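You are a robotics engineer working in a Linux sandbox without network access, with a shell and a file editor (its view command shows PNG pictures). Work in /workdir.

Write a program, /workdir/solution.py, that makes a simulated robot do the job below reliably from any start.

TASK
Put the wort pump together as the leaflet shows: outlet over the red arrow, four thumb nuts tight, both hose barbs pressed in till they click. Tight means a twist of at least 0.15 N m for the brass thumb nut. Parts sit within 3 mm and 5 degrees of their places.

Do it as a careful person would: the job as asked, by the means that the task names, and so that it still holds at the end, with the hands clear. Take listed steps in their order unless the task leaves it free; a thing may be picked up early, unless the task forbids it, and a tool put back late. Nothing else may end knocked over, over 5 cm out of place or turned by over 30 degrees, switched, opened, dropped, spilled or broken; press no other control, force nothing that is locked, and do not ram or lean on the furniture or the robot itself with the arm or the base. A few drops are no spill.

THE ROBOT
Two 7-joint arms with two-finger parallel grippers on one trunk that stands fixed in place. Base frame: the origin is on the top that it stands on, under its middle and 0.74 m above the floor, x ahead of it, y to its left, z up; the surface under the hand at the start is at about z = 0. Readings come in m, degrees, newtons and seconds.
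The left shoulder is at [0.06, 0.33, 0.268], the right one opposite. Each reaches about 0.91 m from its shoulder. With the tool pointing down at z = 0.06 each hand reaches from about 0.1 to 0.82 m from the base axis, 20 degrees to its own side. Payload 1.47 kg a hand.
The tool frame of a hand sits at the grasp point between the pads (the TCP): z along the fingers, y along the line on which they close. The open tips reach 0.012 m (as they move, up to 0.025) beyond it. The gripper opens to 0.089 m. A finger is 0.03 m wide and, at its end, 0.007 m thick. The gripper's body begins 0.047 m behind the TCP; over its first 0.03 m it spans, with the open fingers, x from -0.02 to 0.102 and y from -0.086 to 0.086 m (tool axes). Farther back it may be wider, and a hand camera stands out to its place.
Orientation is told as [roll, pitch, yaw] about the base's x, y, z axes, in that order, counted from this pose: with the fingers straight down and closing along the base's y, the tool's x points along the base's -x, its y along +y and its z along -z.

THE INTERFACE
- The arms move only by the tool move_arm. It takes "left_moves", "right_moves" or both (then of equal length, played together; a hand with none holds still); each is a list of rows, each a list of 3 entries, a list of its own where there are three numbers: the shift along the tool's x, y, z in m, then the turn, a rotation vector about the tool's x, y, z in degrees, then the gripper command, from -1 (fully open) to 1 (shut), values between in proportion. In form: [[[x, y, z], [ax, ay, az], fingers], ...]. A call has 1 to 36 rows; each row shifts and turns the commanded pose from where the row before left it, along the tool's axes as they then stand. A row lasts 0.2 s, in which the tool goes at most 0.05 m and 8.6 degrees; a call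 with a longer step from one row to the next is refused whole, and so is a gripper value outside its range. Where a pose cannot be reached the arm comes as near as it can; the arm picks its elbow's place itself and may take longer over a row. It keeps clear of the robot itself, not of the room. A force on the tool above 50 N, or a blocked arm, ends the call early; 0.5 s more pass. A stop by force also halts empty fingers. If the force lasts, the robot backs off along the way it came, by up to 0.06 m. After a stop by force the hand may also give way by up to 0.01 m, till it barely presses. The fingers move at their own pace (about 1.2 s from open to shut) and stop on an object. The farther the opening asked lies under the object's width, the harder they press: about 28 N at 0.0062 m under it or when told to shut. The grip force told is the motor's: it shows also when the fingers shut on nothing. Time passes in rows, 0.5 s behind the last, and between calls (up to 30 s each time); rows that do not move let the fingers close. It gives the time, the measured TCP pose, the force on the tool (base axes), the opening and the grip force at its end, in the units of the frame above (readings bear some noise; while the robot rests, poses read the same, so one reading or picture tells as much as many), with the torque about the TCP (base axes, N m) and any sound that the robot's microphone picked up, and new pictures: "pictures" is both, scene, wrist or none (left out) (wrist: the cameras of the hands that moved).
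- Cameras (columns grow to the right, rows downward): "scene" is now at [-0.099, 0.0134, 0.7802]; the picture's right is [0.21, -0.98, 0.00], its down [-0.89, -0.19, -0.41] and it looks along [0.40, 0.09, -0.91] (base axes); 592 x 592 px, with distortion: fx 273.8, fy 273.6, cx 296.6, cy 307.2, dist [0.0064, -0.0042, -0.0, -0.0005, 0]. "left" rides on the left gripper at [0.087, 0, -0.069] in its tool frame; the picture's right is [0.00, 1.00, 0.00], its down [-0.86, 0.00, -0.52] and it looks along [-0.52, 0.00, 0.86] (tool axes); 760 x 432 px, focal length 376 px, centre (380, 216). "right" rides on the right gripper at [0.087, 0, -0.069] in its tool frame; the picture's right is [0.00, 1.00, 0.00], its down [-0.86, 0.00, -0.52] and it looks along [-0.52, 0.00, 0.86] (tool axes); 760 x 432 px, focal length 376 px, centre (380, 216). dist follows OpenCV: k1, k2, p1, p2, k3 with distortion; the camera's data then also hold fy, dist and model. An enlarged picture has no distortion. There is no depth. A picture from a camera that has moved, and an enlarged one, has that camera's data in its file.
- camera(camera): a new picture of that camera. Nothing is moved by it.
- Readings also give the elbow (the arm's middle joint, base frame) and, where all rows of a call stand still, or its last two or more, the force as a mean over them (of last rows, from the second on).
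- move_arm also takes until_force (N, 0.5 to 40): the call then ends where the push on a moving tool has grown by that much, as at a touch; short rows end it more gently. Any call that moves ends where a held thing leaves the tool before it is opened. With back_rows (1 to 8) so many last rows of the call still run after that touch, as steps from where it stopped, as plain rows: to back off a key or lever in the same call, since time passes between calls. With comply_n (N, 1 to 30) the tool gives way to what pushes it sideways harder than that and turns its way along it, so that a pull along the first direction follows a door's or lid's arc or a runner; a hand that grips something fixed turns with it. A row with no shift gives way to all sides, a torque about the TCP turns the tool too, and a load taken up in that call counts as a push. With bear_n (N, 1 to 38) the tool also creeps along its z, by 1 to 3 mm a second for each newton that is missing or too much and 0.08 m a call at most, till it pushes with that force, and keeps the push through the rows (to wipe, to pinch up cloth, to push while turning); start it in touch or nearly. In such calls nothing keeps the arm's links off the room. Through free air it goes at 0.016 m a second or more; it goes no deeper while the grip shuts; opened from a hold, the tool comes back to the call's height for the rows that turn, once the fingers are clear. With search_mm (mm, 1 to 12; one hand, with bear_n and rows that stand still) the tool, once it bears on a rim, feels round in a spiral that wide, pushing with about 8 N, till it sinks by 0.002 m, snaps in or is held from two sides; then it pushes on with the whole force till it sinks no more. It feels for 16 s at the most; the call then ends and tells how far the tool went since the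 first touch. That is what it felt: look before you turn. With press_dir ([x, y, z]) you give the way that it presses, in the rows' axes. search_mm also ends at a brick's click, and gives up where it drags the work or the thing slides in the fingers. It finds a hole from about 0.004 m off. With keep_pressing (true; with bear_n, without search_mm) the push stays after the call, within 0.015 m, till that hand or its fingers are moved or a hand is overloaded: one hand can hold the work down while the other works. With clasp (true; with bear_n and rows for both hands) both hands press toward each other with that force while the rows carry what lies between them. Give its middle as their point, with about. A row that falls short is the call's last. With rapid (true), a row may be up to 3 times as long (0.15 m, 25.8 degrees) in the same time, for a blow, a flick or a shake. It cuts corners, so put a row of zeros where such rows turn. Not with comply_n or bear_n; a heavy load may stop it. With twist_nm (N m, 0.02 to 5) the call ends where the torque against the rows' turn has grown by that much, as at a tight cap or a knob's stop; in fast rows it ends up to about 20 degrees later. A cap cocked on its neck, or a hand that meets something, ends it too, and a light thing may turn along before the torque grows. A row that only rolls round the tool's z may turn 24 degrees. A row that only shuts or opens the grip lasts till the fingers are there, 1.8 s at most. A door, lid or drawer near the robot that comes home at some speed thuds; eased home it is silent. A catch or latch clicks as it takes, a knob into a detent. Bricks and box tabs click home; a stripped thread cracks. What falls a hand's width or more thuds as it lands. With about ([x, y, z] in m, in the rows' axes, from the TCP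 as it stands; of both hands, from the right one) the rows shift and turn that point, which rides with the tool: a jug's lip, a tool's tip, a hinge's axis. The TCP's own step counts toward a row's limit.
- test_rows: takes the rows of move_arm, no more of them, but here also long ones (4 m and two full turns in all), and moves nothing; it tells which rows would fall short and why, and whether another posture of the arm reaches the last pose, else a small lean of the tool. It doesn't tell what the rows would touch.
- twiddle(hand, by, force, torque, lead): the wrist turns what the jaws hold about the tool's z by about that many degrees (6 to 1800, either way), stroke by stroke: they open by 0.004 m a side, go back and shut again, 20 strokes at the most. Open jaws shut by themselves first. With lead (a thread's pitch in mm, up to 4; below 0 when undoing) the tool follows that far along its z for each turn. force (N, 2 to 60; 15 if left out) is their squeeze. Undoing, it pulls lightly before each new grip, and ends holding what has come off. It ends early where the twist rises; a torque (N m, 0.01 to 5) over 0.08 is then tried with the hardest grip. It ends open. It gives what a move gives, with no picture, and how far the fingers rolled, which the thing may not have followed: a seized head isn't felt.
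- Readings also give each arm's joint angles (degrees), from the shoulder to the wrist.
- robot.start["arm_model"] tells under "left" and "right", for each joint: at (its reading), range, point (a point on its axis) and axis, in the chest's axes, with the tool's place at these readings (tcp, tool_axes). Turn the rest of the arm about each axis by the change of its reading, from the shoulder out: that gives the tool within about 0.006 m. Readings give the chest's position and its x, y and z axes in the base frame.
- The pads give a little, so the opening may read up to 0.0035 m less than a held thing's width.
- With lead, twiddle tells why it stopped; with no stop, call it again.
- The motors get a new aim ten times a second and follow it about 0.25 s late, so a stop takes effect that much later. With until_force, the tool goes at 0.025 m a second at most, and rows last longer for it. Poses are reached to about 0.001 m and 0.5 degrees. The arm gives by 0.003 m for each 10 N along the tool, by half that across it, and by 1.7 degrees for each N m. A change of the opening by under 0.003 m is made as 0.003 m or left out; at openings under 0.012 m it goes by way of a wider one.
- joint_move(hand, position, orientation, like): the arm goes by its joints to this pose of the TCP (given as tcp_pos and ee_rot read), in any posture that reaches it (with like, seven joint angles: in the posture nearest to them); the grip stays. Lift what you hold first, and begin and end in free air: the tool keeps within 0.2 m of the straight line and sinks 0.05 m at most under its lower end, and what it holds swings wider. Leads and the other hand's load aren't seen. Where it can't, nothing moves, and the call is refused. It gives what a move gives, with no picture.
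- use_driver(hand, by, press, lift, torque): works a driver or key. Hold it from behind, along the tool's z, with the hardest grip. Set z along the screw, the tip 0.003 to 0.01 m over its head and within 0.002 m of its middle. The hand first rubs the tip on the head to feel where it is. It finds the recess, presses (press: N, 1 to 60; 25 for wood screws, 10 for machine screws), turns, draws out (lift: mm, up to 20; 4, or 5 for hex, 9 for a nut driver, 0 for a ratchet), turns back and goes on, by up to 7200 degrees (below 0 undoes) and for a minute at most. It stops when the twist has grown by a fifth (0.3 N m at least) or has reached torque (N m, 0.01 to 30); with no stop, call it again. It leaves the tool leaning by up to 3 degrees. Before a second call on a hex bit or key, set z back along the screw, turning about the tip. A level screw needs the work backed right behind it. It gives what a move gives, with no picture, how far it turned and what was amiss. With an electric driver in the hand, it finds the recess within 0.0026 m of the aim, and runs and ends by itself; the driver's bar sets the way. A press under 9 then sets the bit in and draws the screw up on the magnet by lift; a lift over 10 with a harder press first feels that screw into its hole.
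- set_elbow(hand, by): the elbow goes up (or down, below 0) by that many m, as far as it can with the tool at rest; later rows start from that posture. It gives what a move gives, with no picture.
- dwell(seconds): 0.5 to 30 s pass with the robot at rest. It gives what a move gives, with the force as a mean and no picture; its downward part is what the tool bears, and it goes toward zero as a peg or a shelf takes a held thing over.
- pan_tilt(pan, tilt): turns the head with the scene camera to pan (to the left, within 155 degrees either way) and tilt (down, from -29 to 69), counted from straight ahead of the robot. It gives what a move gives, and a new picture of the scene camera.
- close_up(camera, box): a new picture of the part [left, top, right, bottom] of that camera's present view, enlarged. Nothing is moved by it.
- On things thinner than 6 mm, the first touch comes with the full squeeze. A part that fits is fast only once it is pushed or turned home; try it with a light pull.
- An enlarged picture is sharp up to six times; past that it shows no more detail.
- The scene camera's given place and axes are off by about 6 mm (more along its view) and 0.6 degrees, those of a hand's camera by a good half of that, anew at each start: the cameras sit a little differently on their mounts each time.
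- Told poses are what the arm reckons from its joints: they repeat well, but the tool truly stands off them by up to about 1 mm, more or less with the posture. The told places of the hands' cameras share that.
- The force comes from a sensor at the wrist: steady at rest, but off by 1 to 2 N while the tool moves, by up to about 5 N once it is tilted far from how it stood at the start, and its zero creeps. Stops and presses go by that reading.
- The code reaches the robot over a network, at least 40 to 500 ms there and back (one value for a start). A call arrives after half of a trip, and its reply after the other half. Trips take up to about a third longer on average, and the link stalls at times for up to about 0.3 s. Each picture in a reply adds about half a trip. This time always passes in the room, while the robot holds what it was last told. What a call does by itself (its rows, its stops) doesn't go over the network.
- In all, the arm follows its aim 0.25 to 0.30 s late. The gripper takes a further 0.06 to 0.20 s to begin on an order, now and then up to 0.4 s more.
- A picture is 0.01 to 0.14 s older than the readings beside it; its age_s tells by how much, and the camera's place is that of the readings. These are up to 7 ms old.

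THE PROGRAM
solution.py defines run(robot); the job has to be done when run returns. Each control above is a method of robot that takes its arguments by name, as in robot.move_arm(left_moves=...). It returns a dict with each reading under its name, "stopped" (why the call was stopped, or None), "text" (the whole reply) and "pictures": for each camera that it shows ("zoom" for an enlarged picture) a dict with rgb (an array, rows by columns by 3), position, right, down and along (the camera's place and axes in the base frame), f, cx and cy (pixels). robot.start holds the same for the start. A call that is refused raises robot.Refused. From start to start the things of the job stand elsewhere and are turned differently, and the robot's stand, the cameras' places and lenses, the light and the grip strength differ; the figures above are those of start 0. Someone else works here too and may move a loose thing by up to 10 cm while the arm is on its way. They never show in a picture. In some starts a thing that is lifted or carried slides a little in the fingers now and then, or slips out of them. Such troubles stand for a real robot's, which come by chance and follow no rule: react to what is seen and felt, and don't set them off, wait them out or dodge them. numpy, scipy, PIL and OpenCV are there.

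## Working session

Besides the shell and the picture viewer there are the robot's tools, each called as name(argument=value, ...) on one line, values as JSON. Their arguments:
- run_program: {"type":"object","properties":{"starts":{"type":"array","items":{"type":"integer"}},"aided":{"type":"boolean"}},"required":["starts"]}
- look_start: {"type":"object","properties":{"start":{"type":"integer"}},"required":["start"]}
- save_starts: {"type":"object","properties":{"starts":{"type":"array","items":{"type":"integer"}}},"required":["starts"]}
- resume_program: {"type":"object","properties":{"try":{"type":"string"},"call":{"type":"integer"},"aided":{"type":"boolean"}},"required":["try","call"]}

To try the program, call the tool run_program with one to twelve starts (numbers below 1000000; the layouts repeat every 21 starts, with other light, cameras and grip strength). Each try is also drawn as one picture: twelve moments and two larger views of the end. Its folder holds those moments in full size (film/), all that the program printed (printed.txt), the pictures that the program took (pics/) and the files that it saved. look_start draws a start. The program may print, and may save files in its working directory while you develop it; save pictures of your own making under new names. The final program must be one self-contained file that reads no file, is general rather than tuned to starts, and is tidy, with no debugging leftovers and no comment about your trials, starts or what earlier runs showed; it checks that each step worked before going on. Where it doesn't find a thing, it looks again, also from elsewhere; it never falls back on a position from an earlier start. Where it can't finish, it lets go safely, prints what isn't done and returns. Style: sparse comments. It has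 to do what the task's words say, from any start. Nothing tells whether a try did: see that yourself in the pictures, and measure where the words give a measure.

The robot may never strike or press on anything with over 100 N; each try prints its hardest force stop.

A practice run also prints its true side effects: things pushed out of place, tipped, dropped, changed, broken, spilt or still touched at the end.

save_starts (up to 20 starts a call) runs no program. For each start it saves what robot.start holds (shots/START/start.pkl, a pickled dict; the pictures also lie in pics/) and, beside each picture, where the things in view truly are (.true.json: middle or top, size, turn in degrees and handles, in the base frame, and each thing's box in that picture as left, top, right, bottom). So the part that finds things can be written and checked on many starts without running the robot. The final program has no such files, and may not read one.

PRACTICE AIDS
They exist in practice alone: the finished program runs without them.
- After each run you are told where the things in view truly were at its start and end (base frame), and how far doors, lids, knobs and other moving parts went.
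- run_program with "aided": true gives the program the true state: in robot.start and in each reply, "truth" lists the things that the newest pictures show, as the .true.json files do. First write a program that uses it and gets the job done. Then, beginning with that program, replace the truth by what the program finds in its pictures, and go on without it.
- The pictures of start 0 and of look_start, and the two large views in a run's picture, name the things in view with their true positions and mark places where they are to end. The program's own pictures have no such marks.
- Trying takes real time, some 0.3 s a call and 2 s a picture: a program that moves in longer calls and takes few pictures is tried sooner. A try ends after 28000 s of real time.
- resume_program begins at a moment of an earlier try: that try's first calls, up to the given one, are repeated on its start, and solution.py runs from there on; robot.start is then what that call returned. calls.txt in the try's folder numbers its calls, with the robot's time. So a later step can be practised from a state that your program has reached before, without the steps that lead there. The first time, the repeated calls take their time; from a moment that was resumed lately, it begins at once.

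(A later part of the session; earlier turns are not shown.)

run_program(starts=[126,127,128,129,130,131,132,133,134,135,136,137], aided=true)

```text
start 126: the program ran to its end; ended at 1293 s after 520 calls; force stops 0; side effects: none; picture: runs/031_start126/film.png
truly, at the start (base frame, m): pump motor middle [0.255, 0.157, 0.065], turned 21.0 degrees; pump housing middle [0.437, 0.231, 0.025], turned 52.0 degrees; ceramic shaft middle [0.159, -0.145, 0.028], turned -135.0 degrees; thrust washer middle [0.12, -0.106, 0.039], turned -135.0 degrees; impeller middle [0.332, 0.41, 0.012], turned -127.0 degrees; thrust washer middle [0.081, -0.067, 0.039], turned -135.0 degrees; housing seal middle [0.177, -0.007, 0.039], turned -135.0 degrees; pump cover middle [0.47, 0.421, 0.014], turned -136.0 degrees; stud sleeve middle [0.513, 0.133, 0.009], turned -30.0 degrees; stud sleeve middle [0.312, 0.335, 0.009], turned 160.0 degrees; stud sleeve middle [0.21, 0.283, 0.009], turned 180.0 degrees; stud sleeve middle [0.654, 0.263, 0.009], turned -67.0 degrees; brass thumb nut middle [0.044, -0.171, 0.008], turned 159.0 degrees; brass thumb nut middle [0.347, 0.034, 0.008], turned 60.0 degrees; brass thumb nut middle [0.157, -0.244, 0.008], turned -118.0 degrees; brass thumb nut middle [-0.061, 0.092, 0.008], turned -137.0 degrees
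truly, at the end (base frame, m): pump motor middle [0.253, 0.158, 0.065], turned 22.0 degrees; pump housing middle [0.435, 0.227, 0.025], turned 1.0 degrees; ceramic shaft middle [0.159, -0.145, 0.028], turned -135.0 degrees; thrust washer middle [0.349, -0.019, 0.003], turned -157.0 degrees; impeller middle [0.42, 0.085, 0.012], turned 96.0 degrees; thrust washer middle [0.081, -0.067, 0.039], turned -135.0 degrees; housing seal middle [0.177, -0.007, 0.039], turned -135.0 degrees; pump cover middle [-0.215, 0.015, 0.014], turned -3.0 degrees; stud sleeve middle [0.491, 0.138, 0.007], turned -100.0 degrees; stud sleeve middle [0.312, 0.335, 0.009], turned 160.0 degrees; stud sleeve middle [0.21, 0.283, 0.009], turned 180.0 degrees; stud sleeve middle [0.654, 0.263, 0.009], turned -67.0 degrees; brass thumb nut middle [0.044, -0.171, 0.008], turned 159.0 degrees; brass thumb nut middle [0.315, 0.05, 0.008], turned 59.0 degrees; brass thumb nut middle [0.157, -0.244, 0.008], turned -118.0 degrees; brass thumb nut middle [-0.061, 0.092, 0.008], turned -137.0 degrees
Trying again: the jaws did not close on the impeller.
Trying again: the impeller has left the left hand.
Trying again: the impeller has left the left hand.
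Trying again: the impeller lies otherwise than it seemed.
Trying again: the washer does not look as it should.
Trying again: the impeller has left the left hand.
Trying again: the impeller lies otherwise than it seemed.
Trying again: the nut does not come free.
[('cover', 236), ('impeller', 671), ('washer', 423), ('impeller', 456), ('nut', 285), ('housing', 240)]

start 127: the program ran to its end; ended at 1319 s after 524 calls; force stops 0; side effects: none; picture: runs/031_start127/film.png
truly, at the start (base frame, m): pump motor middle [0.264, 0.145, 0.065], turned -137.0 degrees; pump housing middle [0.49, 0.215, 0.025], turned -101.0 degrees; thrust washer middle [0.12, -0.101, 0.039], turned -134.0 degrees; impeller middle [0.286, 0.365, 0.012], turned 160.0 degrees; thrust washer middle [0.08, -0.063, 0.039], turned -134.0 degrees; housing seal middle [0.175, -0.001, 0.039], turned -134.0 degrees; pump cover middle [0.516, 0.447, 0.014], turned -148.0 degrees; stud sleeve middle [0.152, 0.16, 0.009], turned 114.0 degrees; stud sleeve middle [0.413, 0.116, 0.009], turned -86.0 degrees; stud sleeve middle [0.357, 0.493, 0.009], turned -169.0 degrees; stud sleeve middle [0.656, 0.388, 0.009], turned -171.0 degrees; brass thumb nut middle [0.113, 0.129, 0.008], turned 6.0 degrees; brass thumb nut middle [0.274, -0.201, 0.008], turned 145.0 degrees; brass thumb nut middle [0.001, -0.157, 0.008], turned -6.0 degrees; brass thumb nut middle [0.026, 0.109, 0.008], turned -31.0 degrees; blue hose barb middle [0.354, 0.094, 0.011], turned 80.0 degrees
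truly, at the end (base frame, m): pump motor middle [0.264, 0.145, 0.065], turned -137.0 degrees; pump housing middle [-0.216, 0.029, 0.025], turned 90.0 degrees; thrust washer middle [0.12, -0.101, 0.039], turned -134.0 degrees; impeller middle [0.285, 0.365, 0.012], turned 158.0 degrees; thrust washer middle [0.08, -0.063, 0.039], turned -134.0 degrees; housing seal middle [0.174, -0.001, 0.039], turned -134.0 degrees; pump cover middle [0.407, 0.088, 0.014], turned -127.0 degrees; stud sleeve middle [0.152, 0.16, 0.009], turned 114.0 degrees; stud sleeve middle [0.346, 0.085, 0.007], turned -8.0 degrees; brass thumb nut middle [0.113, 0.129, 0.008], turned 6.0 degrees; brass thumb nut middle [0.327, 0.052, 0.012], turned 121.0 degrees; brass thumb nut middle [0.001, -0.157, 0.008], turned -6.0 degrees; brass thumb nut middle [0.026, 0.109, 0.008], turned -31.0 degrees; blue hose barb middle [0.283, 0.312, 0.011], turned 79.0 degrees; red hose barb middle [0.38, 0.02, 0.011], turned 97.0 degrees; leaflet middle [0.526, -0.057, 0.133], turned -135.0 degrees
Trying again: the jaws did not close on the cover.
Trying again: the jaws did not close on the cover.
Trying again: the jaws did not close on the cover.
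Trying again: the jaws did not close on the cover.
Trying again: the jaws did not close on the cover.
Trying again: the jaws did not close on the cover.
Trying again: the sleeve does not look as it should.
Trying again: the sleeve does not look as it should.
Trying again: the sleeve does not look as it should.
Trying again: the sleeve does not look as it should.
Trying again: the sleeve does not look as it should.
Trying again: the sleeve does not look as it should.
ERR
[('cover', 'FAIL', 'the jaws did not close on the cover'), ('housing', 392), ('sleeve', 'FAIL', 'the sleeve does not look as it should')]

start 128: the program ran to its end; ended at 1283 s after 537 calls; force stops 0; side effects: none; picture: runs/031_start128/film.png
truly, at the start (base frame, m): pump motor middle [0.332, 0.225, 0.065], turned -108.0 degrees; pump housing middle [0.356, 0.408, 0.025], turned -104.0 degrees; ceramic shaft middle [0.436, -0.088, 0.028], turned -103.0 degrees; thrust washer middle [0.382, -0.075, 0.039], turned -103.0 degrees; impeller middle [0.17, 0.086, 0.012], turned -36.0 degrees; thrust washer middle [0.329, -0.063, 0.039], turned -103.0 degrees; housing seal middle [0.377, 0.039, 0.039], turned -103.0 degrees; pump cover middle [0.349, 0.664, 0.014], turned 151.0 degrees; stud sleeve middle [0.218, 0.173, 0.009], turned 11.0 degrees; stud sleeve middle [0.328, 0.511, 0.009], turned 171.0 degrees; stud sleeve middle [0.382, 0.542, 0.009], turned -33.0 degrees; brass thumb nut middle [0.61, -0.112, 0.008], turned 102.0 degrees; brass thumb nut middle [0.474, 0.163, 0.008], turned 42.0 degrees; brass thumb nut middle [0.312, -0.163, 0.008], turned -137.0 degrees; brass thumb nut middle [0.407, -0.156, 0.008], turned -57.0 degrees; blue hose barb middle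 [0.486, 0.275, 0.011], turned 162.0 degrees
truly, at the end (base frame, m): pump motor middle [0.332, 0.225, 0.065], turned -108.0 degrees; pump housing middle [0.326, 0.379, 0.025], turned -67.0 degrees; ceramic shaft middle [0.436, -0.088, 0.028], turned -103.0 degrees; thrust washer middle [0.382, -0.075, 0.039], turned -103.0 degrees; impeller middle [0.332, 0.223, 0.087], turned -99.0 degrees; thrust washer middle [0.329, -0.063, 0.039], turned -103.0 degrees; housing seal middle [0.377, 0.039, 0.039], turned -103.0 degrees; pump cover middle [0.462, 0.428, 0.014], turned 90.0 degrees; stud sleeve middle [0.218, 0.173, 0.009], turned 11.0 degrees; stud sleeve middle [0.328, 0.511, 0.009], turned 171.0 degrees; stud sleeve middle [0.382, 0.542, 0.009], turned -33.0 degrees; stud sleeve middle [0.2, 0.376, 0.009], turned 53.0 degrees; brass thumb nut middle [0.61, -0.112, 0.008], turned 102.0 degrees; brass thumb nut middle [0.235, 0.005, 0.008], turned 116.0 degrees; brass thumb nut middle [0.46, 0.18, 0.008], turned -113.0 degrees; brass thumb nut middle [0.407, -0.156, 0.008], turned -57.0 degrees
Trying again: the cover does not look as it should.
Trying again: the cover does not look as it should.
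Trying again: no cover is to be seen.
Trying again: the cover does not look as it should.
ERR
[('nudge', True), ('nut', 141), ('cover', 2499), ('nut', 160)]

start 129: the program ran to its end; ended at 699 s after 357 calls; force stops 0; side effects: none; picture: runs/031_start129/film.png
truly, at the start (base frame, m): pump motor middle [0.341, -0.031, 0.065], turned 164.0 degrees; pump housing middle [0.231, 0.249, 0.025], turned 129.0 degrees; ceramic shaft middle [0.492, -0.444, 0.028], turned -91.0 degrees; thrust washer middle [0.437, -0.443, 0.039], turned -91.0 degrees; impeller middle [0.112, 0.094, 0.012], turned 27.0 degrees; thrust washer middle [0.382, -0.443, 0.039], turned -91.0 degrees; housing seal middle [0.408, -0.333, 0.039], turned -91.0 degrees; pump cover middle [0.463, 0.248, 0.014], turned 93.0 degrees; stud sleeve middle [0.343, -0.186, 0.009], turned -168.0 degrees; stud sleeve middle [0.164, -0.002, 0.009], turned 90.0 degrees; stud sleeve middle [0.225, -0.167, 0.009], turned 90.0 degrees; stud sleeve middle [0.462, -0.153, 0.009], turned -95.0 degrees; brass thumb nut middle [0.487, -0.542, 0.008], turned -83.0 degrees; brass thumb nut middle [0.622, -0.31, 0.008], turned 39.0 degrees; brass thumb nut middle [0.383, -0.165, 0.008], turned -93.0 degrees; blue hose barb middle [0.288, -0.355, 0.011], turned -52.0 degrees
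truly, at the end (base frame, m): pump motor middle [0.341, -0.031, 0.065], turned 164.0 degrees; pump housing middle [0.373, 0.13, 0.025], turned 0.0 degrees; ceramic shaft middle [0.492, -0.444, 0.028], turned -91.0 degrees; thrust washer middle [0.487, -0.02, 0.003], turned 96.0 degrees; impeller middle [0.162, -0.095, 0.012], turned 78.0 degrees; thrust washer middle [0.382, -0.443, 0.039], turned -91.0 degrees; housing seal middle [0.324, 0.089, 0.029], turned 124.0 degrees; pump cover middle [0.212, 0.155, 0.014], turned 90.0 degrees; stud sleeve middle [0.343, -0.186, 0.009], turned -168.0 degrees; stud sleeve middle [0.164, -0.002, 0.009], turned 90.0 degrees; stud sleeve middle [0.225, -0.167, 0.009], turned 90.0 degrees; stud sleeve middle [0.463, -0.15, 0.009], turned -94.0 degrees; brass thumb nut middle [0.487, -0.542, 0.008], turned -83.0 degrees; brass thumb nut middle [0.622, -0.31, 0.008], turned 39.0 degrees; brass thumb nut middle [0.462, 0.057, 0.011], turned 180.0 degrees; blue hose barb middle [0.288, -0.355, 0.011], turned -52.0 degrees
[('seal', 122), ('housing', 356), ('nut', 419), ('cover', 316), ('impeller', 195), ('washer', 126)]

start 130: the program ran to its end; ended at 1254 s after 435 calls; force stops 0; side effects: none; picture: runs/031_start130/film.png
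truly, at the start (base frame, m): pump motor middle [0.206, 0.21, 0.065], turned 136.0 degrees; pump housing middle [0.461, 0.087, 0.025], turned -138.0 degrees; thrust washer middle [0.119, -0.18, 0.039], turned -137.0 degrees; impeller middle [0.325, 0.124, 0.012], turned -163.0 degrees; thrust washer middle [0.081, -0.14, 0.039], turned -137.0 degrees; housing seal middle [0.179, -0.083, 0.039], turned -137.0 degrees; pump cover middle [0.69, 0.196, 0.014], turned -156.0 degrees; stud sleeve middle [0.438, 0.276, 0.009], turned 121.0 degrees; stud sleeve middle [0.337, 0.447, 0.009], turned 144.0 degrees; stud sleeve middle [0.54, 0.178, 0.009], turned 20.0 degrees; stud sleeve middle [0.39, 0.321, 0.009], turned -126.0 degrees; brass thumb nut middle [0.235, 0.032, 0.008], turned -110.0 degrees; brass thumb nut middle [0.147, 0.08, 0.008], turned 69.0 degrees; brass thumb nut middle [0.282, -0.017, 0.008], turned 5.0 degrees; brass thumb nut middle [0.076, 0.207, 0.008], turned -109.0 degrees; blue hose barb middle [0.114, 0.003, 0.011], turned -63.0 degrees
truly, at the end (base frame, m): pump motor middle [0.205, 0.21, 0.065], turned 137.0 degrees; pump housing middle [0.196, 0.217, 0.133], turned 136.0 degrees; thrust washer middle [0.119, -0.18, 0.039], turned -137.0 degrees; impeller middle [0.333, 0.106, 0.012], turned -75.0 degrees; thrust washer middle [0.081, -0.14, 0.039], turned -137.0 degrees; housing seal middle [0.179, -0.083, 0.039], turned -137.0 degrees; pump cover middle [0.298, -0.283, 0.014], turned -180.0 degrees; stud sleeve middle [0.337, 0.447, 0.009], turned 144.0 degrees; stud sleeve middle [0.411, 0.351, 0.007], turned -129.0 degrees; brass thumb nut middle [0.369, 0.0, 0.008], turned -145.0 degrees; brass thumb nut middle [0.147, 0.08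, 0.008], turned 69.0 degrees; brass thumb nut middle [0.282, -0.017, 0.008], turned 5.0 degrees; brass thumb nut middle [0.076, 0.207, 0.008], turned -109.0 degrees; blue hose barb middle [0.114, 0.003, 0.011], turned -63.0 degrees; red hose barb middle [0.245, 0.052, 0.011], turned 90.0 degrees; pump parts board middle [0.17, -0.132, 0.021], turned -137.0 degrees
Trying again: no housing is to be seen.
ERR
[('nut', 173), ('red barb', 520), ('cover', 210), ('impeller', 187)]

start 131: the program ran to its end; ended at 1190 s after 432 calls; force stops 0; side effects: none; picture: runs/031_start131/film.png
truly, at the start (base frame, m): pump motor middle [0.186, -0.087, 0.065], turned 51.0 degrees; pump housing middle [0.4, -0.013, 0.025], turned -19.0 degrees; ceramic shaft middle [0.465, -0.44, 0.028], turned -90.0 degrees; thrust washer middle [0.41, -0.44, 0.039], turned -90.0 degrees; impeller middle [0.275, 0.235, 0.012], turned 146.0 degrees; thrust washer middle [0.355, -0.44, 0.039], turned -90.0 degrees; housing seal middle [0.38, -0.33, 0.039], turned -90.0 degrees; pump cover middle [0.459, 0.323, 0.014], turned 98.0 degrees; stud sleeve middle [0.436, 0.163, 0.009], turned -47.0 degrees; stud sleeve middle [0.448, 0.245, 0.009], turned -57.0 degrees; stud sleeve middle [0.343, 0.156, 0.009], turned -178.0 degrees; stud sleeve middle [0.509, 0.045, 0.009], turned -136.0 degrees; brass thumb nut middle [0.285, 0.126, 0.008], turned -67.0 degrees; brass thumb nut middle [0.414, -0.221, 0.008], turned 141.0 degrees; brass thumb nut middle [0.382, -0.134, 0.008], turned 54.0 degrees; brass thumb nut middle [0.577, -0.442, 0.008], turned -77.0 degrees
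truly, at the end (base frame, m): pump motor middle [0.185, -0.087, 0.065], turned 51.0 degrees; pump housing middle [0.409, 0.004, 0.052], turned 2.0 degrees; ceramic shaft middle [0.309, -0.122, 0.004], turned 88.0 degrees; impeller middle [0.275, 0.235, 0.012], turned 146.0 degrees; thrust washer middle [0.355, -0.44, 0.039], turned -90.0 degrees; housing seal middle [0.38, -0.33, 0.039], turned -90.0 degrees; pump cover middle [0.16, 0.103, 0.014], turned 0.0 degrees; stud sleeve middle [0.343, 0.156, 0.009], turned -178.0 degrees; stud sleeve middle [0.509, 0.045, 0.009], turned -136.0 degrees; brass thumb nut middle [0.285, 0.126, 0.008], turned -67.0 degrees; brass thumb nut middle [0.414, -0.221, 0.008], turned 141.0 degrees; brass thumb nut middle [0.382, -0.134, 0.008], turned 54.0 degrees; brass thumb nut middle [0.577, -0.442, 0.008], turned -77.0 degrees; blue hose barb middle [0.285, 0.002, 0.011], turned -90.0 degrees; red hose barb middle [0.512, -0.378, 0.011], turned -118.0 degrees; leaflet middle [0.656, -0.068, 0.133], turned -87.0 degrees
Trying again: no housing is to be seen.
ERR
[('blue barb', 313), ('cover', 123), ('shaft', 170)]

start 132: the program ran to its end; ended at 843 s after 397 calls; force stops 0; side effects: none; picture: runs/031_start132/film.png
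truly, at the start (base frame, m): pump motor middle [0.21, 0.164, 0.065], turned -132.0 degrees; pump housing middle [0.32, 0.437, 0.025], turned -130.0 degrees; thrust washer middle [0.103, -0.136, 0.039], turned -130.0 degrees; impeller middle [0.27, 0.042, 0.012], turned 139.0 degrees; thrust washer middle [0.061, -0.1, 0.039], turned -130.0 degrees; housing seal middle [0.151, -0.033, 0.039], turned -130.0 degrees; pump cover middle [0.502, 0.34, 0.014], turned 75.0 degrees; stud sleeve middle [0.044, 0.135, 0.009], turned 87.0 degrees; stud sleeve middle [0.466, 0.236, 0.009], turned -18.0 degrees; stud sleeve middle [0.351, 0.204, 0.009], turned -60.0 degrees; stud sleeve middle [0.39, 0.194, 0.009], turned 145.0 degrees; brass thumb nut middle [0.026, 0.228, 0.008], turned 41.0 degrees; brass thumb nut middle [-0.028, -0.184, 0.008], turned 42.0 degrees; brass thumb nut middle [0.173, -0.291, 0.008], turned -103.0 degrees; blue hose barb middle [0.088, 0.116, 0.011], turned 28.0 degrees; red hose barb middle [0.316, -0.018, 0.011], turned -148.0 degrees
truly, at the end (base frame, m): pump motor middle [0.21, 0.164, 0.065], turned -132.0 degrees; pump housing middle [0.325, 0.298, 0.025], turned 0.0 degrees; thrust washer middle [0.26, 0.033, 0.003], turned -96.0 degrees; impeller middle [0.365, 0.105, 0.012], turned -97.0 degrees; thrust washer middle [0.061, -0.1, 0.039], turned -130.0 degrees; housing seal middle [0.311, 0.298, 0.003], turned -124.0 degrees; pump cover middle [-0.235, 0.029, 0.014], turned -90.0 degrees; stud sleeve middle [0.044, 0.135, 0.009], turned 87.0 degrees; stud sleeve middle [0.466, 0.236, 0.009], turned -18.0 degrees; stud sleeve middle [0.351, 0.204, 0.009], turned -60.0 degrees; stud sleeve middle [0.39, 0.194, 0.009], turned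 145.0 degrees; brass thumb nut middle [0.026, 0.228, 0.008], turned 41.0 degrees; brass thumb nut middle [-0.028, -0.184, 0.008], turned 42.0 degrees; brass thumb nut middle [0.173, -0.291, 0.008], turned -103.0 degrees; blue hose barb middle [0.088, 0.116, 0.011], turned 28.0 degrees; red hose barb middle [0.321, -0.004, 0.011], turned 157.0 degrees
Trying again: the right arm refused a move: it found no way there; nothing moved.
Trying again: the right arm refused a move: it found no way there; nothing moved.
Trying again: the right arm refused a move: it found no way there; nothing moved.
Trying again: the right arm refused a move: it found no way there; nothing moved.
Trying again: the left arm refused a move: it found no way there; nothing moved.
Trying again: no free way for the right arm.
Trying again: no free way for the right arm.
Trying again: no free way for the right arm.
Trying again: no free way for the right arm.
Trying again: no free way for the right arm.
Trying again: the housing lies otherwise than it seemed.
[('nudge', True), ('cover', 664), ('impeller', 167), ('washer', 141), ('nut', 'FAIL', 'no free way for the right arm'), ('seal', 237), ('housing', 270)]

start 133: the program ran to its end; ended at 1259 s after 529 calls; force stops 0; side effects: none; picture: runs/031_start133/film.png
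truly, at the start (base frame, m): pump motor middle [0.297, 0.105, 0.065], turned -142.0 degrees; pump housing middle [0.441, 0.212, 0.025], turned 169.0 degrees; ceramic shaft middle [0.124, -0.18, 0.028], turned -135.0 degrees; thrust washer middle [0.085, -0.141, 0.039], turned -135.0 degrees; impeller middle [0.561, 0.252, 0.012], turned -148.0 degrees; thrust washer middle [0.046, -0.103, 0.039], turned -135.0 degrees; housing seal middle [0.141, -0.042, 0.039], turned -135.0 degrees; pump cover middle [0.51, 0.367, 0.014], turned -73.0 degrees; stud sleeve middle [0.203, 0.196, 0.009], turned 145.0 degrees; stud sleeve middle [0.309, 0.472, 0.009], turned 35.0 degrees; stud sleeve middle [0.233, 0.347, 0.009], turned 8.0 degrees; stud sleeve middle [0.331, 0.343, 0.009], turned 89.0 degrees; brass thumb nut middle [0.413, 0.076, 0.008], turned 127.0 degrees; brass thumb nut middle [0.26, -0.132, 0.008], turned -52.0 degrees; brass thumb nut middle [0.103, 0.241, 0.008], turned 114.0 degrees; brass thumb nut middle [-0.036, -0.115, 0.008], turned 88.0 degrees
truly, at the end (base frame, m): pump motor middle [0.295, 0.106, 0.065], turned -144.0 degrees; pump housing middle [0.487, 0.193, 0.025], turned -6.0 degrees; ceramic shaft middle [0.124, -0.18, 0.028], turned -135.0 degrees; thrust washer middle [0.085, -0.141, 0.039], turned -135.0 degrees; impeller middle [0.296, 0.103, 0.088], turned -173.0 degrees; thrust washer middle [0.046, -0.103, 0.039], turned -135.0 degrees; housing seal middle [0.141, -0.042, 0.039], turned -135.0 degrees; pump cover middle [-0.16, 0.103, 0.014], turned 0.0 degrees; stud sleeve middle [0.203, 0.196, 0.009], turned 145.0 degrees; stud sleeve middle [0.309, 0.472, 0.009], turned 35.0 degrees; stud sleeve middle [0.233, 0.347,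 0.009], turned 8.0 degrees; stud sleeve middle [0.331, 0.343, 0.009], turned 89.0 degrees; brass thumb nut middle [0.288, 0.058, 0.134], turned 71.0 degrees; brass thumb nut middle [0.26, -0.132, 0.008], turned -52.0 degrees; brass thumb nut middle [0.103, 0.241, 0.008], turned 114.0 degrees; brass thumb nut middle [-0.036, -0.115, 0.008], turned 88.0 degrees
Trying again: no free way for the left arm.
Trying again: the housing lies otherwise than it seemed.
Trying again: the right arm refused a move: it found no way there; nothing moved.
Trying again: no way to take the impeller.
Trying again: no way to take the impeller.
Trying again: no way to take the impeller.
Trying again: no way to take the impeller.
Trying again: no way to take the impeller.
Trying again: the nut does not come free.
ERR
[('nudge', True), ('nut', 129), ('blue barb', 72), ('housing', 561), ('impeller', 'FAIL', 'no way to take the impeller'), ('cover', 344)]

start 134: the program ran to its end; ended at 724 s after 237 calls; force stops 0; side effects: none; picture: runs/031_start134/film.png
truly, at the start (base frame, m): pump motor middle [0.353, 0.082, 0.065], turned -33.0 degrees; pump housing middle [0.494, 0.203, 0.025], turned -136.0 degrees; ceramic shaft middle [0.164, -0.193, 0.028], turned -135.0 degrees; thrust washer middle [0.126, -0.154, 0.039], turned -135.0 degrees; impeller middle [0.239, 0.169, 0.012], turned -37.0 degrees; thrust washer middle [0.087, -0.115, 0.039], turned -135.0 degrees; housing seal middle [0.183, -0.055, 0.039], turned -135.0 degrees; pump cover middle [0.66, 0.269, 0.014], turned 8.0 degrees; stud sleeve middle [0.637, 0.392, 0.009], turned 42.0 degrees; stud sleeve middle [0.377, 0.315, 0.009], turned 98.0 degrees; stud sleeve middle [0.471, 0.428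, 0.009], turned 101.0 degrees; stud sleeve middle [0.429, 0.276, 0.009], turned -32.0 degrees; brass thumb nut middle [0.176, 0.14, 0.008], turned 35.0 degrees; brass thumb nut middle [0.125, 0.254, 0.008], turned -146.0 degrees; brass thumb nut middle [0.333, -0.058, 0.008], turned -73.0 degrees; brass thumb nut middle [0.13, 0.071, 0.008], turned -60.0 degrees
truly, at the end (base frame, m): pump motor middle [0.353, 0.082, 0.065], turned -33.0 degrees; pump housing middle [0.503, 0.191, 0.025], turned 0.0 degrees; ceramic shaft middle [0.164, -0.193, 0.028], turned -135.0 degrees; thrust washer middle [0.126, -0.154, 0.039], turned -135.0 degrees; impeller middle [0.239, 0.169, 0.012], turned -37.0 degrees; thrust washer middle [0.087, -0.115, 0.039], turned -135.0 degrees; housing seal middle [0.183, -0.055, 0.039], turned -135.0 degrees; pump cover middle [0.66, 0.269, 0.014], turned 8.0 degrees; stud sleeve middle [0.637, 0.392, 0.009], turned 42.0 degrees; stud sleeve middle [0.377, 0.315, 0.009], turned 98.0 degrees; stud sleeve middle [0.471, 0.428, 0.009], turned 101.0 degrees; stud sleeve middle [0.428, 0.293, 0.007], turned 2.0 degrees; brass thumb nut middle [0.176, 0.14, 0.008], turned 35.0 degrees; brass thumb nut middle [0.125, 0.254, 0.008], turned -146.0 degrees; brass thumb nut middle [0.333, -0.058, 0.008], turned -73.0 degrees; brass thumb nut middle [0.13, 0.071, 0.008], turned -60.0 degrees
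Trying again: no way to take the red barb.
Trying again: no way to take the red barb.
Trying again: no way to take the red barb.
Trying again: no way to take the red barb.
Trying again: no way to take the red barb.
Trying again: no way to take the red barb.
ERR
[('nudge', True), ('red barb', 'FAIL', 'no way to take the red barb')]

start 135: the program ran to its end; ended at 715 s after 367 calls; force stops 0; side effects: none; picture: runs/031_start135/film.png
truly, at the start (base frame, m): pump motor middle [0.281, -0.06, 0.065], turned -27.0 degrees; pump housing middle [0.463, -0.132, 0.025], turned -106.0 degrees; ceramic shaft middle [0.455, -0.462, 0.028], turned -92.0 degrees; thrust washer middle [0.4, -0.459, 0.039], turned -92.0 degrees; impeller middle [0.327, 0.081, 0.012], turned -124.0 degrees; thrust washer middle [0.345, -0.457, 0.039], turned -92.0 degrees; housing seal middle [0.374, -0.348, 0.039], turned -92.0 degrees; pump cover middle [0.363, 0.321, 0.014], turned 14.0 degrees; stud sleeve middle [0.27, -0.257, 0.009], turned -114.0 degrees; stud sleeve middle [0.399, 0.227, 0.009], turned 135.0 degrees; stud sleeve middle [0.544, 0.157, 0.009], turned -71.0 degrees; stud sleeve middle [0.14, 0.127, 0.009], turned 109.0 degrees; brass thumb nut middle [0.134, -0.16, 0.008], turned -179.0 degrees; brass thumb nut middle [0.207, -0.233, 0.008], turned 42.0 degrees; brass thumb nut middle [0.414, -0.232, 0.008], turned -52.0 degrees; brass thumb nut middle [0.275, -0.513, 0.008], turned 167.0 degrees
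truly, at the end (base frame, m): pump motor middle [0.281, -0.06, 0.065], turned -27.0 degrees; pump housing middle [0.478, -0.072, 0.025], turned 0.0 degrees; ceramic shaft middle [0.404, 0.051, 0.004], turned 18.0 degrees; thrust washer middle [0.4, -0.459, 0.039], turned -92.0 degrees; impeller middle [0.302, 0.052, 0.012], turned 160.0 degrees; thrust washer middle [0.345, -0.457, 0.039], turned -92.0 degrees; housing seal middle [0.374, -0.348, 0.039], turned -92.0 degrees; pump cover middle [0.311, 0.175, 0.014], turned 90.0 degrees; stud sleeve middle [0.27, -0.257, 0.009], turned -114.0 degrees; stud sleeve middle [0.4, 0.226, 0.009], turned 136.0 degrees; stud sleeve middle [0.544, 0.157, 0.009], turned -71.0 degrees; stud sleeve middle [0.14, 0.127, 0.009], turned 109.0 degrees; brass thumb nut middle [0.388, 0.001, 0.008], turned 127.0 degrees; brass thumb nut middle [0.207, -0.233, 0.008], turned 42.0 degrees; brass thumb nut middle [0.414, -0.232, 0.008], turned -52.0 degrees; brass thumb nut middle [0.275, -0.513, 0.008], turned 167.0 degrees
[('shaft', 263), ('red barb', 169), ('cover', 135), ('nut', 241), ('housing', 226), ('nut', 384)]

start 136: the program ran to its end; ended at 1129 s after 502 calls; force stops 0; side effects: none; picture: runs/031_start136/film.png
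truly, at the start (base frame, m): pump motor middle [0.256, 0.083, 0.065], turned -112.0 degrees; pump housing middle [0.626, 0.206, 0.025], turned -149.0 degrees; thrust washer middle [0.12, -0.177, 0.039], turned -135.0 degrees; impeller middle [0.064, 0.101, 0.012], turned -78.0 degrees; thrust washer middle [0.081, -0.138, 0.039], turned -135.0 degrees; housing seal middle [0.177, -0.078, 0.039], turned -135.0 degrees; pump cover middle [0.42, 0.296, 0.014], turned -175.0 degrees; stud sleeve middle [0.545, 0.346, 0.009], turned -48.0 degrees; stud sleeve middle [0.386, -0.018, 0.009], turned 46.0 degrees; stud sleeve middle [0.344, 0.242, 0.009], turned -42.0 degrees; brass thumb nut middle [0.415, 0.025, 0.008], turned 129.0 degrees; brass thumb nut middle [0.164, 0.17, 0.008], turned 129.0 degrees; brass thumb nut middle [-0.032, -0.14, 0.008], turned 111.0 degrees; brass thumb nut middle [0.082, -0.24, 0.008], turned -92.0 degrees; blue hose barb middle [0.298, -0.094, 0.011], turned -46.0 degrees; red hose barb middle [0.045, -0.178, 0.011], turned 109.0 degrees
truly, at the end (base frame, m): pump motor middle [0.256, 0.083, 0.065], turned -112.0 degrees; pump housing middle [0.489, 0.162, 0.025], turned 5.0 degrees; ceramic shaft middle [0.159, -0.216, 0.028], turned -135.0 degrees; thrust washer middle [0.12, -0.177, 0.039], turned -135.0 degrees; impeller middle [-0.188, 0.049, 0.012], turned 134.0 degrees; thrust washer middle [0.081, -0.138, 0.039], turned -135.0 degrees; housing seal middle [0.378, -0.017, 0.003], turned -159.0 degrees; pump cover middle [0.395, 0.243, 0.014], turned 149.0 degrees; stud sleeve middle [0.545, 0.346, 0.009], turned -48.0 degrees; stud sleeve middle [0.276, 0.038, 0.097], turned 80.0 degrees; stud sleeve middle [0.116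, 0.024, 0.009], turned 50.0 degrees; brass thumb nut middle [0.395, 0.071, 0.008], turned 124.0 degrees; brass thumb nut middle [0.164, 0.17, 0.008], turned 129.0 degrees; brass thumb nut middle [-0.032, -0.14, 0.008], turned 111.0 degrees; brass thumb nut middle [0.082, -0.24, 0.008], turned -92.0 degrees; blue hose barb middle [0.298, -0.094, 0.011], turned -46.0 degrees
Trying again: no free way for the left arm.
Trying again: the jaws did not close on the sleeve.
Trying again: the jaws did not close on the sleeve.
Trying again: the sleeve lies otherwise than it seemed.
Trying again: the jaws did not close on the sleeve.
Trying again: the sleeve lies otherwise than it seemed.
Trying again: the jaws did not close on the cover.
Trying again: the jaws did not close on the cover.
Trying again: the jaws did not close on the cover.
Trying again: the jaws did not close on the cover.
Trying again: the jaws did not close on the cover.
Trying again: the jaws did not close on the cover.
Trying again: no way to take the seal.
[('nut', 105), ('housing', 289), ('impeller', 251), ('sleeve', 'FAIL', 'the sleeve lies otherwise than it seemed'), ('cover', 'FAIL', 'the jaws did not close on the cover'), ('seal', 197)]

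start 137: the program ran to its end; ended at 1194 s after 512 calls; force stops 0; side effects: none; picture: runs/031_start137/film.png
truly, at the start (base frame, m): pump motor middle [0.282, 0.092, 0.065], turned -144.0 degrees; pump housing middle [0.421, 0.439, 0.025], turned 118.0 degrees; thrust washer middle [0.093, -0.176, 0.039], turned -136.0 degrees; impeller middle [0.313, 0.231, 0.012], turned 134.0 degrees; thrust washer middle [0.055, -0.136, 0.039], turned -136.0 degrees; housing seal middle [0.152, -0.078, 0.039], turned -136.0 degrees; pump cover middle [0.691, 0.287, 0.014], turned -69.0 degrees; stud sleeve middle [0.485, 0.222, 0.009], turned -87.0 degrees; stud sleeve middle [0.483, 0.286, 0.009], turned 0.0 degrees; stud sleeve middle [0.272, 0.265, 0.009], turned -170.0 degrees; stud sleeve middle [0.436, 0.144, 0.009], turned 141.0 degrees; brass thumb nut middle [0.233, 0.242, 0.008], turned 68.0 degrees; brass thumb nut middle [0.105, 0.062, 0.008], turned -98.0 degrees; brass thumb nut middle [0.182, 0.286, 0.008], turned 88.0 degrees; brass thumb nut middle [0.176, -0.311, 0.008], turned 109.0 degrees; blue hose barb middle [0.206, -0.222, 0.011], turned -124.0 degrees
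truly, at the end (base frame, m): pump motor middle [0.282, 0.092, 0.065], turned -144.0 degrees; pump housing middle [0.41, 0.223, 0.023], turned 35.0 degrees; ceramic shaft middle [0.131, -0.216, 0.028], turned -136.0 degrees; thrust washer middle [0.332, -0.007, 0.003], turned -90.0 degrees; thrust washer middle [0.055, -0.136, 0.039], turned -136.0 degrees; housing seal middle [0.152, -0.078, 0.039], turned -136.0 degrees; pump cover middle [-0.111, 0.117, 0.014], turned -180.0 degrees; stud sleeve middle [0.485, 0.222, 0.009], turned -87.0 degrees; stud sleeve middle [0.483, 0.286, 0.009], turned 0.0 degrees; stud sleeve middle [0.272, 0.265, 0.009], turned -170.0 degrees; stud sleeve middle [0.436, 0.146, 0.009], turned 141.0 degrees; brass thumb nut middle [0.42, 0.081, 0.008], turned 40.0 degrees; brass thumb nut middle [0.105, 0.062, 0.008], turned -98.0 degrees; brass thumb nut middle [0.182, 0.286, 0.008], turned 88.0 degrees; brass thumb nut middle [0.176, -0.311, 0.008], turned 109.0 degrees; blue hose barb middle [0.206, -0.222, 0.011], turned -124.0 degrees
Trying again: the nut does not come free.
Trying again: no free way for the left arm.
Trying again: the sleeve lies otherwise than it seemed.
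Trying again: no free way for the right arm.
ERR
[('washer', 110), ('nut', 379), ('cover', 234), ('red barb', 315), ('impeller', 665)]
```

```bash
cd /workdir; for r in 126 127 128 130 131; do echo "== $r"; grep -n "=== step\|SETBACK\|^DROP\|^located\|^plan\|RECOV\|^room\|FAILED\|^NUDGE" runs/031_start$r/out.txt | cut -c1-110; done
```

```text
== 126
35:=== step 0 cover real 121
36:plan cover [0.469 0.423 0.014] 0 left lean 0 merit 1.36 False
51:plan cover [0.469 0.423 0.014] 0 left lean 0 merit 1.54 False
64:DROP cover [0.4   0.238 0.206] 0
78:located cover 0.76 0.62 [0.3737 0.2895 0.0136] 0 -83
79:plan cover [0.374 0.29  0.014] 0 left lean 0 merit 1.55 False
108:RECOVERED ('cover', 236)
109:=== step 1 impeller real 464
110:plan impeller [0.333 0.408 0.012] 0 left lean 0 merit 1.27 False
128:SETBACK the jaws did not close on the impeller 
135:located impeller 0.67 0.71 [0.2627 0.4292 0.0106] 0 98
136:plan impeller [0.263 0.429 0.012] 0 left lean 12 merit 1.31 False
151:DROP impeller [0.287 0.117 0.256] 12
164:located impeller 0.68 0.66 [ 0.3375 -0.0029  0.0103] 0 -82
165:plan impeller [ 0.337 -0.003  0.012] 0 left lean 0 merit 1.45 False
178:SETBACK the impeller has left the left hand 
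188:located impeller 0.81 0.56 [0.3022 0.0012 0.0109] 177 -116
189:plan impeller [0.302 0.001 0.012] 180 left lean 150 merit -0.09 True
204:SETBACK the impeller has left the left hand 
214:located impeller 0.77 0.67 [ 0.3219 -0.0181  0.0113] 178 -84
215:plan impeller [ 0.322 -0.018  0.012] 180 left lean 150 merit -0.09 True
244:located impeller 0.45 0.39 [0.4337 0.1648 0.016 ] 52 -127
245:plan impeller [0.434 0.165 0.016] 52 right lean 0 merit 1.52 False
254:SETBACK the impeller lies otherwise than it seemed 
255:plan impeller [0.433 0.166 0.016] 52 left lean 12 merit 1.37 False
277:RECOVERED ('impeller', 671)
278:=== step 2 washer real 1438
291:located washer 0.84 0.75 [ 0.0816 -0.0667  0.0375] 0 54
292:plan washer [ 0.12  -0.106  0.038] 0 left lean 0 merit 1.36 False
306:DROP washer [0.229 0.089 0.217] 0
322:located washer 0.44 0.37 [0.2362 0.1167 0.1107] 91 146
323:plan washer [0.236 0.117 0.111] 89 left lean 40 merit 0.52 False
329:SETBACK the washer does not look as it should 
336:located washer 0.07 0.16 [0.2257 0.1113 0.1116] 81 -135
348:located washer 0.2 0.21 [0.2909 0.1531 0.1285] 69 178
361:located washer 0.84 0.77 [0.2344 0.0942 0.0103] 1 -92
362:plan washer [0.234 0.094 0.01 ] 1 left lean 25 merit 0.74 False
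381:RECOVERED ('washer', 423)
382:=== step 3 impeller real 1997
383:plan impeller [0.418 0.084 0.012] 0 left lean 0 merit 1.44 False
398:SETBACK the impeller has left the left hand 
412:located impeller 0.71 0.58 [0.4241 0.0874 0.0103] 1 170
413:plan impeller [0.424 0.087 0.012] 0 left lean 0 merit 1.51 False
426:DROP impeller [0.344 0.125 0.245] 0
439:located impeller 0.83 0.61 [0.5308 0.1267 0.0106] 178 -155
440:plan impeller [0.531 0.127 0.012] 180 left lean 150 merit -0.14 True
446:SETBACK the impeller lies otherwise than it seemed 
447:plan impeller [0.531 0.126 0.011] 180 left lean 150 merit -0.16 True
480:located impeller 0.71 0.69 [0.4    0.0712 0.0103] 0 128
481:plan impeller [0.4   0.071 0.012] 0 left lean 0 merit 1.5 False
499:RECOVERED ('impeller', 456)
500:=== step 4 nut real 2660
501:plan nut [0.348 0.037 0.008] 0 left lean 0 merit 1.59 False
515:DROP nut [0.275 0.202 0.232] 0
529:located nut 0.76 0.67 [0.2743 0.2016 0.1332] 3 -27
530:plan nut [0.274 0.202 0.133] 3 left lean 0 merit 1.6 False
544:SETBACK the nut does not come free 
551:located nut 0.76 0.64 [0.2731 0.2025 0.1334] 3 -67
552:plan nut [0.273 0.202 0.133] 3 left lean 0 merit 1.62 False
571:RECOVERED ('nut', 285)
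572:=== step 5 housing real 2994
580:located housing 0.72 0.58 [0.4607 0.223  0.0278] 17 54
581:plan housing [0.461 0.223 0.028] 17 left lean 0 merit 1.46 False
594:DROP housing [0.335 0.208 0.239] 0
609:located housing 0.72 0.61 [0.3407 0.2002 0.0242] 0 25
610:plan housing [0.341 0.2   0.025] 0 left lean 0 merit 1.49 False
630:RECOVERED ('housing', 240)
== 127
35:=== step 0 cover real 116
36:plan cover [0.517 0.447 0.014] 0 left lean 0 merit 1.39 False
50:plan cover [0.517 0.447 0.014] 0 left lean 0 merit 1.57 False
65:DROP cover [0.321 0.088 0.254] 0
80:located cover 0.64 0.52 [0.4073 0.0885 0.0336] 1 32
81:plan cover [0.407 0.089 0.034] 1 left lean 0 merit 1.54 False
94:SETBACK the jaws did not close on the cover 
103:located cover 0.75 0.73 [0.4073 0.0884 0.0341] 0 -23
104:plan cover [0.407 0.088 0.034] 0 left lean 0 merit 1.62 False
117:SETBACK the jaws did not close on the cover 
126:located cover 0.75 0.69 [0.4072 0.0881 0.0341] 0 -31
127:plan cover [0.407 0.088 0.034] 0 right lean 0 merit 1.6 False
141:SETBACK the jaws did not close on the cover 
151:located cover 0.75 0.72 [0.4072 0.0885 0.0341] 0 -13
152:plan cover [0.407 0.089 0.034] 0 left lean 0 merit 1.64 False
165:SETBACK the jaws did not close on the cover 
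172:located cover 0.66 0.57 [0.4072 0.0882 0.0336] 0 69
173:plan cover [0.407 0.088 0.034] 0 right lean 0 merit 1.74 False
188:SETBACK the jaws did not close on the cover 
198:located cover 0.75 0.72 [0.407  0.0883 0.0344] 0 -122
199:plan cover [0.407 0.088 0.034] 0 right lean 0 merit 1.74 False
213:SETBACK the jaws did not close on the cover 
222:located cover 0.72 0.76 [0.4073 0.0884 0.0346] 0 -50
223:plan cover [0.407 0.088 0.035] 0 left lean 0 merit 1.8 False
236:SETBACK the jaws did not close on the cover 
237:FAILED Traceback (most recent call last):
256:=== step 1 housing real 890
257:plan housing [0.493 0.23  0.025] 0 left lean 0 merit 1.51 False
270:DROP housing [0.336 0.041 0.236] 0
285:located housing 0.68 0.73 [0.3445 0.0363 0.0275] 7 -127
286:plan housing [0.344 0.036 0.028] 7 left lean 0 merit 1.48 False
318:RECOVERED ('housing', 392)
319:=== step 2 sleeve real 1344
338:located sleeve 0.3 0.2 [0.2329 0.0941 0.008 ] 81 -42
354:located sleeve 0.16 0.0 [ 0.0742 -0.0879  0.0205] 82 -136
379:located sleeve 0.25 0.24 [0.2493 0.0632 0.0086] 82 -45
393:located sleeve 0.29 0.28 [ 0.0483 -0.066   0.0244] 91 -49
413:located sleeve 0.25 0.14 [-0.0482  0.3588  0.0436] 32 -15
435:located sleeve 0.06 0.0 [0.2552 0.0598 0.1491] 90 45
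449:located sleeve 0.2 0.2 [0.3162 0.1251 0.0111] 47 149
459:located sleeve 0.29 0.21 [0.4075 0.1285 0.0321] 62 54
460:plan sleeve [0.655 0.388 0.009] 0 left lean 0 merit 1.55 False
474:DROP sleeve [0.412 0.118 0.203] 0
489:located sleeve 0.64 0.57 [0.3455 0.0851 0.0074] 87 82
490:plan sleeve [0.345 0.085 0.007] 90 right lean 90 merit 0.42 True
498:SETBACK the sleeve does not look as it should 
509:located sleeve 0.64 0.66 [0.3456 0.0852 0.0078] 94 -97
510:plan sleeve [0.346 0.085 0.007] 90 right lean 90 merit 0.46 True
518:SETBACK the sleeve does not look as it should 
528:located sleeve 0.67 0.69 [0.3456 0.085  0.0073] 93 82
529:plan sleeve [0.346 0.085 0.007] 90 right lean 90 merit 0.47 True
538:SETBACK the sleeve does not look as it should 
550:located sleeve 0.65 0.64 [0.3455 0.0853 0.0074] 94 -97
551:plan sleeve [0.345 0.085 0.007] 90 right lean 90 merit 0.52 True
559:SETBACK the sleeve does not look as it should 
569:located sleeve 0.67 0.63 [0.3456 0.0851 0.0075] 88 -98
570:plan sleeve [0.346 0.085 0.007] 90 right lean 90 merit 0.49 True
578:SETBACK the sleeve does not look as it should 
590:located sleeve 0.68 0.59 [0.3456 0.0853 0.0074] 91 82
591:plan sleeve [0.346 0.085 0.007] 90 right lean 90 merit 0.56 True
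599:SETBACK the sleeve does not look as it should 
610:located sleeve 0.64 0.65 [0.3456 0.0854 0.0075] 94 -97
611:plan sleeve [0.346 0.085 0.007] 90 right lean 90 merit 0.49 True
619:SETBACK the sleeve does not look as it should 
620:FAILED Traceback (most recent call last):
639:=== step 3 nut real 3451
640:plan nut [ 0.275 -0.199  0.008] 0 left lean 0 merit 1.59 False
657:DROP nut [ 0.266 -0.004  0.197] 0
675:located nut 0.62 0.74 [0.3273 0.052  0.0126] 89 31
676:plan nut [0.327 0.052 0.011] 90 left lean 60 merit 1.19 False
== 128
33:NUDGE red barb [ 0.448 -0.207  0.011] [0.034 0.029 0.   ]
62:located red barb 0.72 0.82 [ 0.4557 -0.2178  0.0124] 90 -134
63:=== step 0 nut real 255
64:plan nut [0.472 0.167 0.008] 0 right lean 0 merit 1.61 False
78:DROP nut [0.409 0.18  0.175] 0
97:located nut 0.78 0.62 [0.4095 0.1795 0.0101] 2 -20
98:plan nut [0.409 0.18  0.01 ] 2 right lean 0 merit 1.64 False
119:RECOVERED ('nut', 141)
120:=== step 1 cover real 451
121:plan cover [0.347 0.653 0.014] 0 left lean 0 merit 1.54 False
136:DROP cover [0.42  0.451 0.197] 0
150:located cover 0.61 0.4 [0.4454 0.4684 0.0083] 2 79
157:located cover 0.36 0.41 [0.3184 0.3916 0.0284] 3 176
158:plan cover [0.318 0.392 0.028] 3 left lean 0 merit 1.45 False
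164:SETBACK the cover does not look as it should 
171:located cover 0.35 0.39 [0.318  0.3915 0.0287] 2 -164
172:plan cover [0.318 0.392 0.029] 2 left lean 0 merit 1.51 False
178:SETBACK the cover does not look as it should 
185:located cover 0.3 0.35 [0.3187 0.3923 0.0318] 3 -65
196:located cover 0.65 0.42 [0.4444 0.4671 0.0094] 2 116
203:located cover 0.34 0.38 [0.3191 0.3921 0.0294] 2 -174
211:located cover 0.21 0.29 [0.3216 0.3917 0.0053] 31 -150
220:located cover 0.13 0.17 [0.35   0.2884 0.0669] 26 -53
230:located cover 0.58 0.39 [0.4456 0.4647 0.0092] 1 -97
251:located cover 0.7 0.41 [0.4445 0.4665 0.0093] 2 153
261:located cover 0.28 0.37 [0.3326 0.2232 0.0805] 23 -120
269:located cover 0.27 0.38 [0.3321 0.226  0.0809] 33 -117
281:located cover 0.33 0.28 [ 0.5455  0.8141 -0.0376] 52 90
296:located cover 0.2 0.45 [0.3298 0.2252 0.0888] 7 178
304:located cover 0.24 0.34 [0.3323 0.2242 0.094 ] 5 -59
312:located cover 0.15 0.28 [0.3307 0.2299 0.0918] 18 -136
322:located cover 0.27 0.37 [0.3215 0.39   0.0116] 29 -66
330:located cover 0.16 0.28 [0.3121 0.3951 0.0403] 37 90
338:located cover 0.66 0.39 [0.4448 0.4672 0.0094] 2 -142
354:located cover 0.19 0.25 [0.3352 0.225  0.0824] 44 26
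366:located cover 0.23 0.3 [0.3302 0.2246 0.0929] 6 -111
377:located cover 0.09 0.12 [-0.0231  0.6137  0.0092] 28 5
391:located cover 0.63 0.38 [0.446  0.4633 0.009 ] 2 -55
400:located cover 0.64 0.4 [0.4449 0.4662 0.0089] 2 145
429:located cover 0.14 0.16 [0.0499 0.2601 0.0123] 52 47
499:SETBACK no cover is to be seen 
508:located cover 0.69 0.42 [0.4457 0.4641 0.0081] 1 -90
509:plan cover [0.442 0.459 0.014] 0 left lean 0 merit 1.7 False
515:SETBACK the cover does not look as it should 
524:located cover 0.52 0.33 [0.4453 0.4671 0.0094] 2 117
533:located cover 0.68 0.42 [0.4456 0.4658 0.0095] 1 -147
534:plan cover [0.444 0.467 0.014] 0 left lean 0 merit 1.64 False
555:RECOVERED ('cover', 2499)
556:=== step 2 nut real 3010
565:located nut 0.84 0.67 [0.2352 0.0054 0.0053] 2 113
566:plan nut [ 0.317 -0.162  0.008] 0 left lean 0 merit 1.63 False
579:DROP nut [ 0.342 -0.116  0.13 ] 0
596:located nut 0.76 0.65 [ 0.3403 -0.1154  0.0101] 3 -128
597:plan nut [ 0.34  -0.115  0.01 ] 3 right lean 0 merit 1.6 False
617:RECOVERED ('nut', 160)
618:=== step 3 impeller real 3278
619:plan impeller [0.171 0.087 0.012] 0 right lean 0 merit 1.52 False
635:DROP impeller [0.332 0.225 0.192] 0
656:located impeller 0.3 0.39 [0.3305 0.2232 0.0848] 9 131
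667:located impeller 0.33 0.18 [0.2345 0.0044 0.0033] 166 176
== 130
41:=== step 0 nut real 145
42:plan nut [0.236 0.033 0.008] 0 right lean 12 merit 1.29 False
56:DROP nut [0.158 0.209 0.234] 12
81:located nut 0.76 0.64 [0.1574 0.2088 0.1353] 3 -42
82:plan nut [0.157 0.209 0.135] 3 right lean 25 merit 1.33 False
104:RECOVERED ('nut', 173)
105:=== step 1 red barb real 386
106:plan red barb [ 0.282 -0.218  0.011] 90 right lean 45 merit 1.42 False
123:DROP red barb [0.35  0.099 0.21 ] 45
140:located red barb 0.64 0.83 [0.4075 0.0792 0.0115] 90 -43
141:plan red barb [0.407 0.079 0.011] 90 left lean 102 merit 0.5 True
158:plan red barb [0.407 0.079 0.011] 90 right lean 102 merit 0.53 True
179:plan red barb [0.244 0.053 0.011] 90 right lean 35 merit 1.45 False
199:RECOVERED ('red barb', 520)
200:=== step 2 cover real 976
201:plan cover [0.689 0.194 0.014] 0 left lean 0 merit 1.37 False
218:DROP cover [0.421 0.177 0.264] 0
231:located cover 0.81 0.91 [0.4206 0.1702 0.0142] 0 131
232:plan cover [0.421 0.17  0.014] 0 right lean 0 merit 1.52 False
257:RECOVERED ('cover', 210)
258:=== step 3 impeller real 1282
259:plan impeller [0.323 0.124 0.012] 0 right lean 0 merit 1.48 False
274:DROP impeller [0.263 0.139 0.229] 0
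290:located impeller 0.72 0.64 [0.3969 0.3066 0.011 ] 1 -71
291:plan impeller [0.397 0.307 0.012] 0 right lean 12 merit 1.3 False
314:RECOVERED ('impeller', 187)
315:=== step 4 housing real 1547
316:plan housing [0.472 0.093 0.025] 0 right lean 0 merit 1.42 False
333:DROP housing [0.206 0.209 0.192] 0
361:located housing 0.22 0.29 [0.2086 0.2111 0.1077] 11 -108
381:located housing 0.14 0.25 [0.1804 0.2279 0.0869] 50 23
447:located housing 0.45 0.34 [-0.3262 -0.1357 -0.0019] 52 -135
499:SETBACK no housing is to be seen 
525:located housing 0.24 0.3 [0.2178 0.2161 0.1026] 45 -142
536:located housing 0.29 0.23 [0.8144 0.451  0.0076] 50 43
== 131
40:=== step 0 blue barb real 144
41:plan blue barb [ 0.328 -0.534  0.011] 90 right lean 60 merit 1.13 False
57:plan blue barb [ 0.328 -0.534  0.011] 90 right lean 60 merit 1.2 False
73:DROP blue barb [ 0.382 -0.365  0.142] 60
110:located blue barb 0.62 0.71 [ 0.0577 -0.5465  0.0118] 90 -63
111:plan blue barb [ 0.058 -0.547  0.011] 90 right lean 60 merit 1.09 False
144:RECOVERED ('blue barb', 313)
145:=== step 1 cover real 548
146:plan cover [0.456 0.323 0.014] 0 left lean 0 merit 1.52 False
160:DROP cover [0.429 0.107 0.178] 0
173:located cover 0.86 0.9 [0.4324 0.108  0.0136] 0 -98
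174:plan cover [0.432 0.108 0.014] 0 left lean 0 merit 1.57 False
194:RECOVERED ('cover', 123)
195:=== step 2 shaft real 752
196:plan shaft [ 0.465 -0.44   0.028] 0 right lean 0 merit 1.58 False
210:DROP shaft [ 0.386 -0.201  0.203] 0
223:located shaft 0.83 0.88 [ 0.354  -0.2029  0.0047] 89 3
224:plan shaft [ 0.354 -0.203  0.004] 90 left lean 60 merit 1.18 False
255:RECOVERED ('shaft', 170)
256:=== step 3 housing real 988
257:plan housing [ 0.387 -0.007  0.025] 0 left lean 0 merit 1.51 False
275:DROP housing [ 0.186 -0.086  0.193] 0
303:located housing 0.14 0.28 [ 0.183  -0.0813  0.1091] 30 -20
315:located housing 0.35 0.28 [ 0.2724 -0.7333 -0.0206] 49 -90
340:located housing 0.1 0.18 [ 0.1996 -0.0681  0.1179] 31 177
355:located housing 0.22 0.31 [ 0.1802 -0.0968  0.1046] 28 119
376:located housing 0.15 0.24 [ 0.1594 -0.0969  0.105 ] 46 3
390:located housing 0.24 0.18 [-0.0114 -0.7494 -0.027 ] 48 -87
415:located housing 0.32 0.3 [ 4.410e-01 -7.157e-01 -2.000e-04] 55 -90
435:located housing 0.06 0.08 [ 0.7107 -0.5811  0.0946] 30 -153
477:located housing 0.43 0.43 [ 0.1355 -0.7175 -0.003 ] 56 -90
488:SETBACK no housing is to be seen 
501:located housing 0.16 0.25 [ 0.2031 -0.0614  0.0804] 42 -85
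524:located housing 0.38 0.36 [ 0.1748 -0.089   0.1155] 20 6
525:plan housing [ 0.175 -0.089  0.116] 20 left lean 0 merit 1.54 False
542:    g.persist(g.put_aside,hand); res.append((s.kind,round(_tm.time()-t))); dbg('RECOVERED',res[-1])
```

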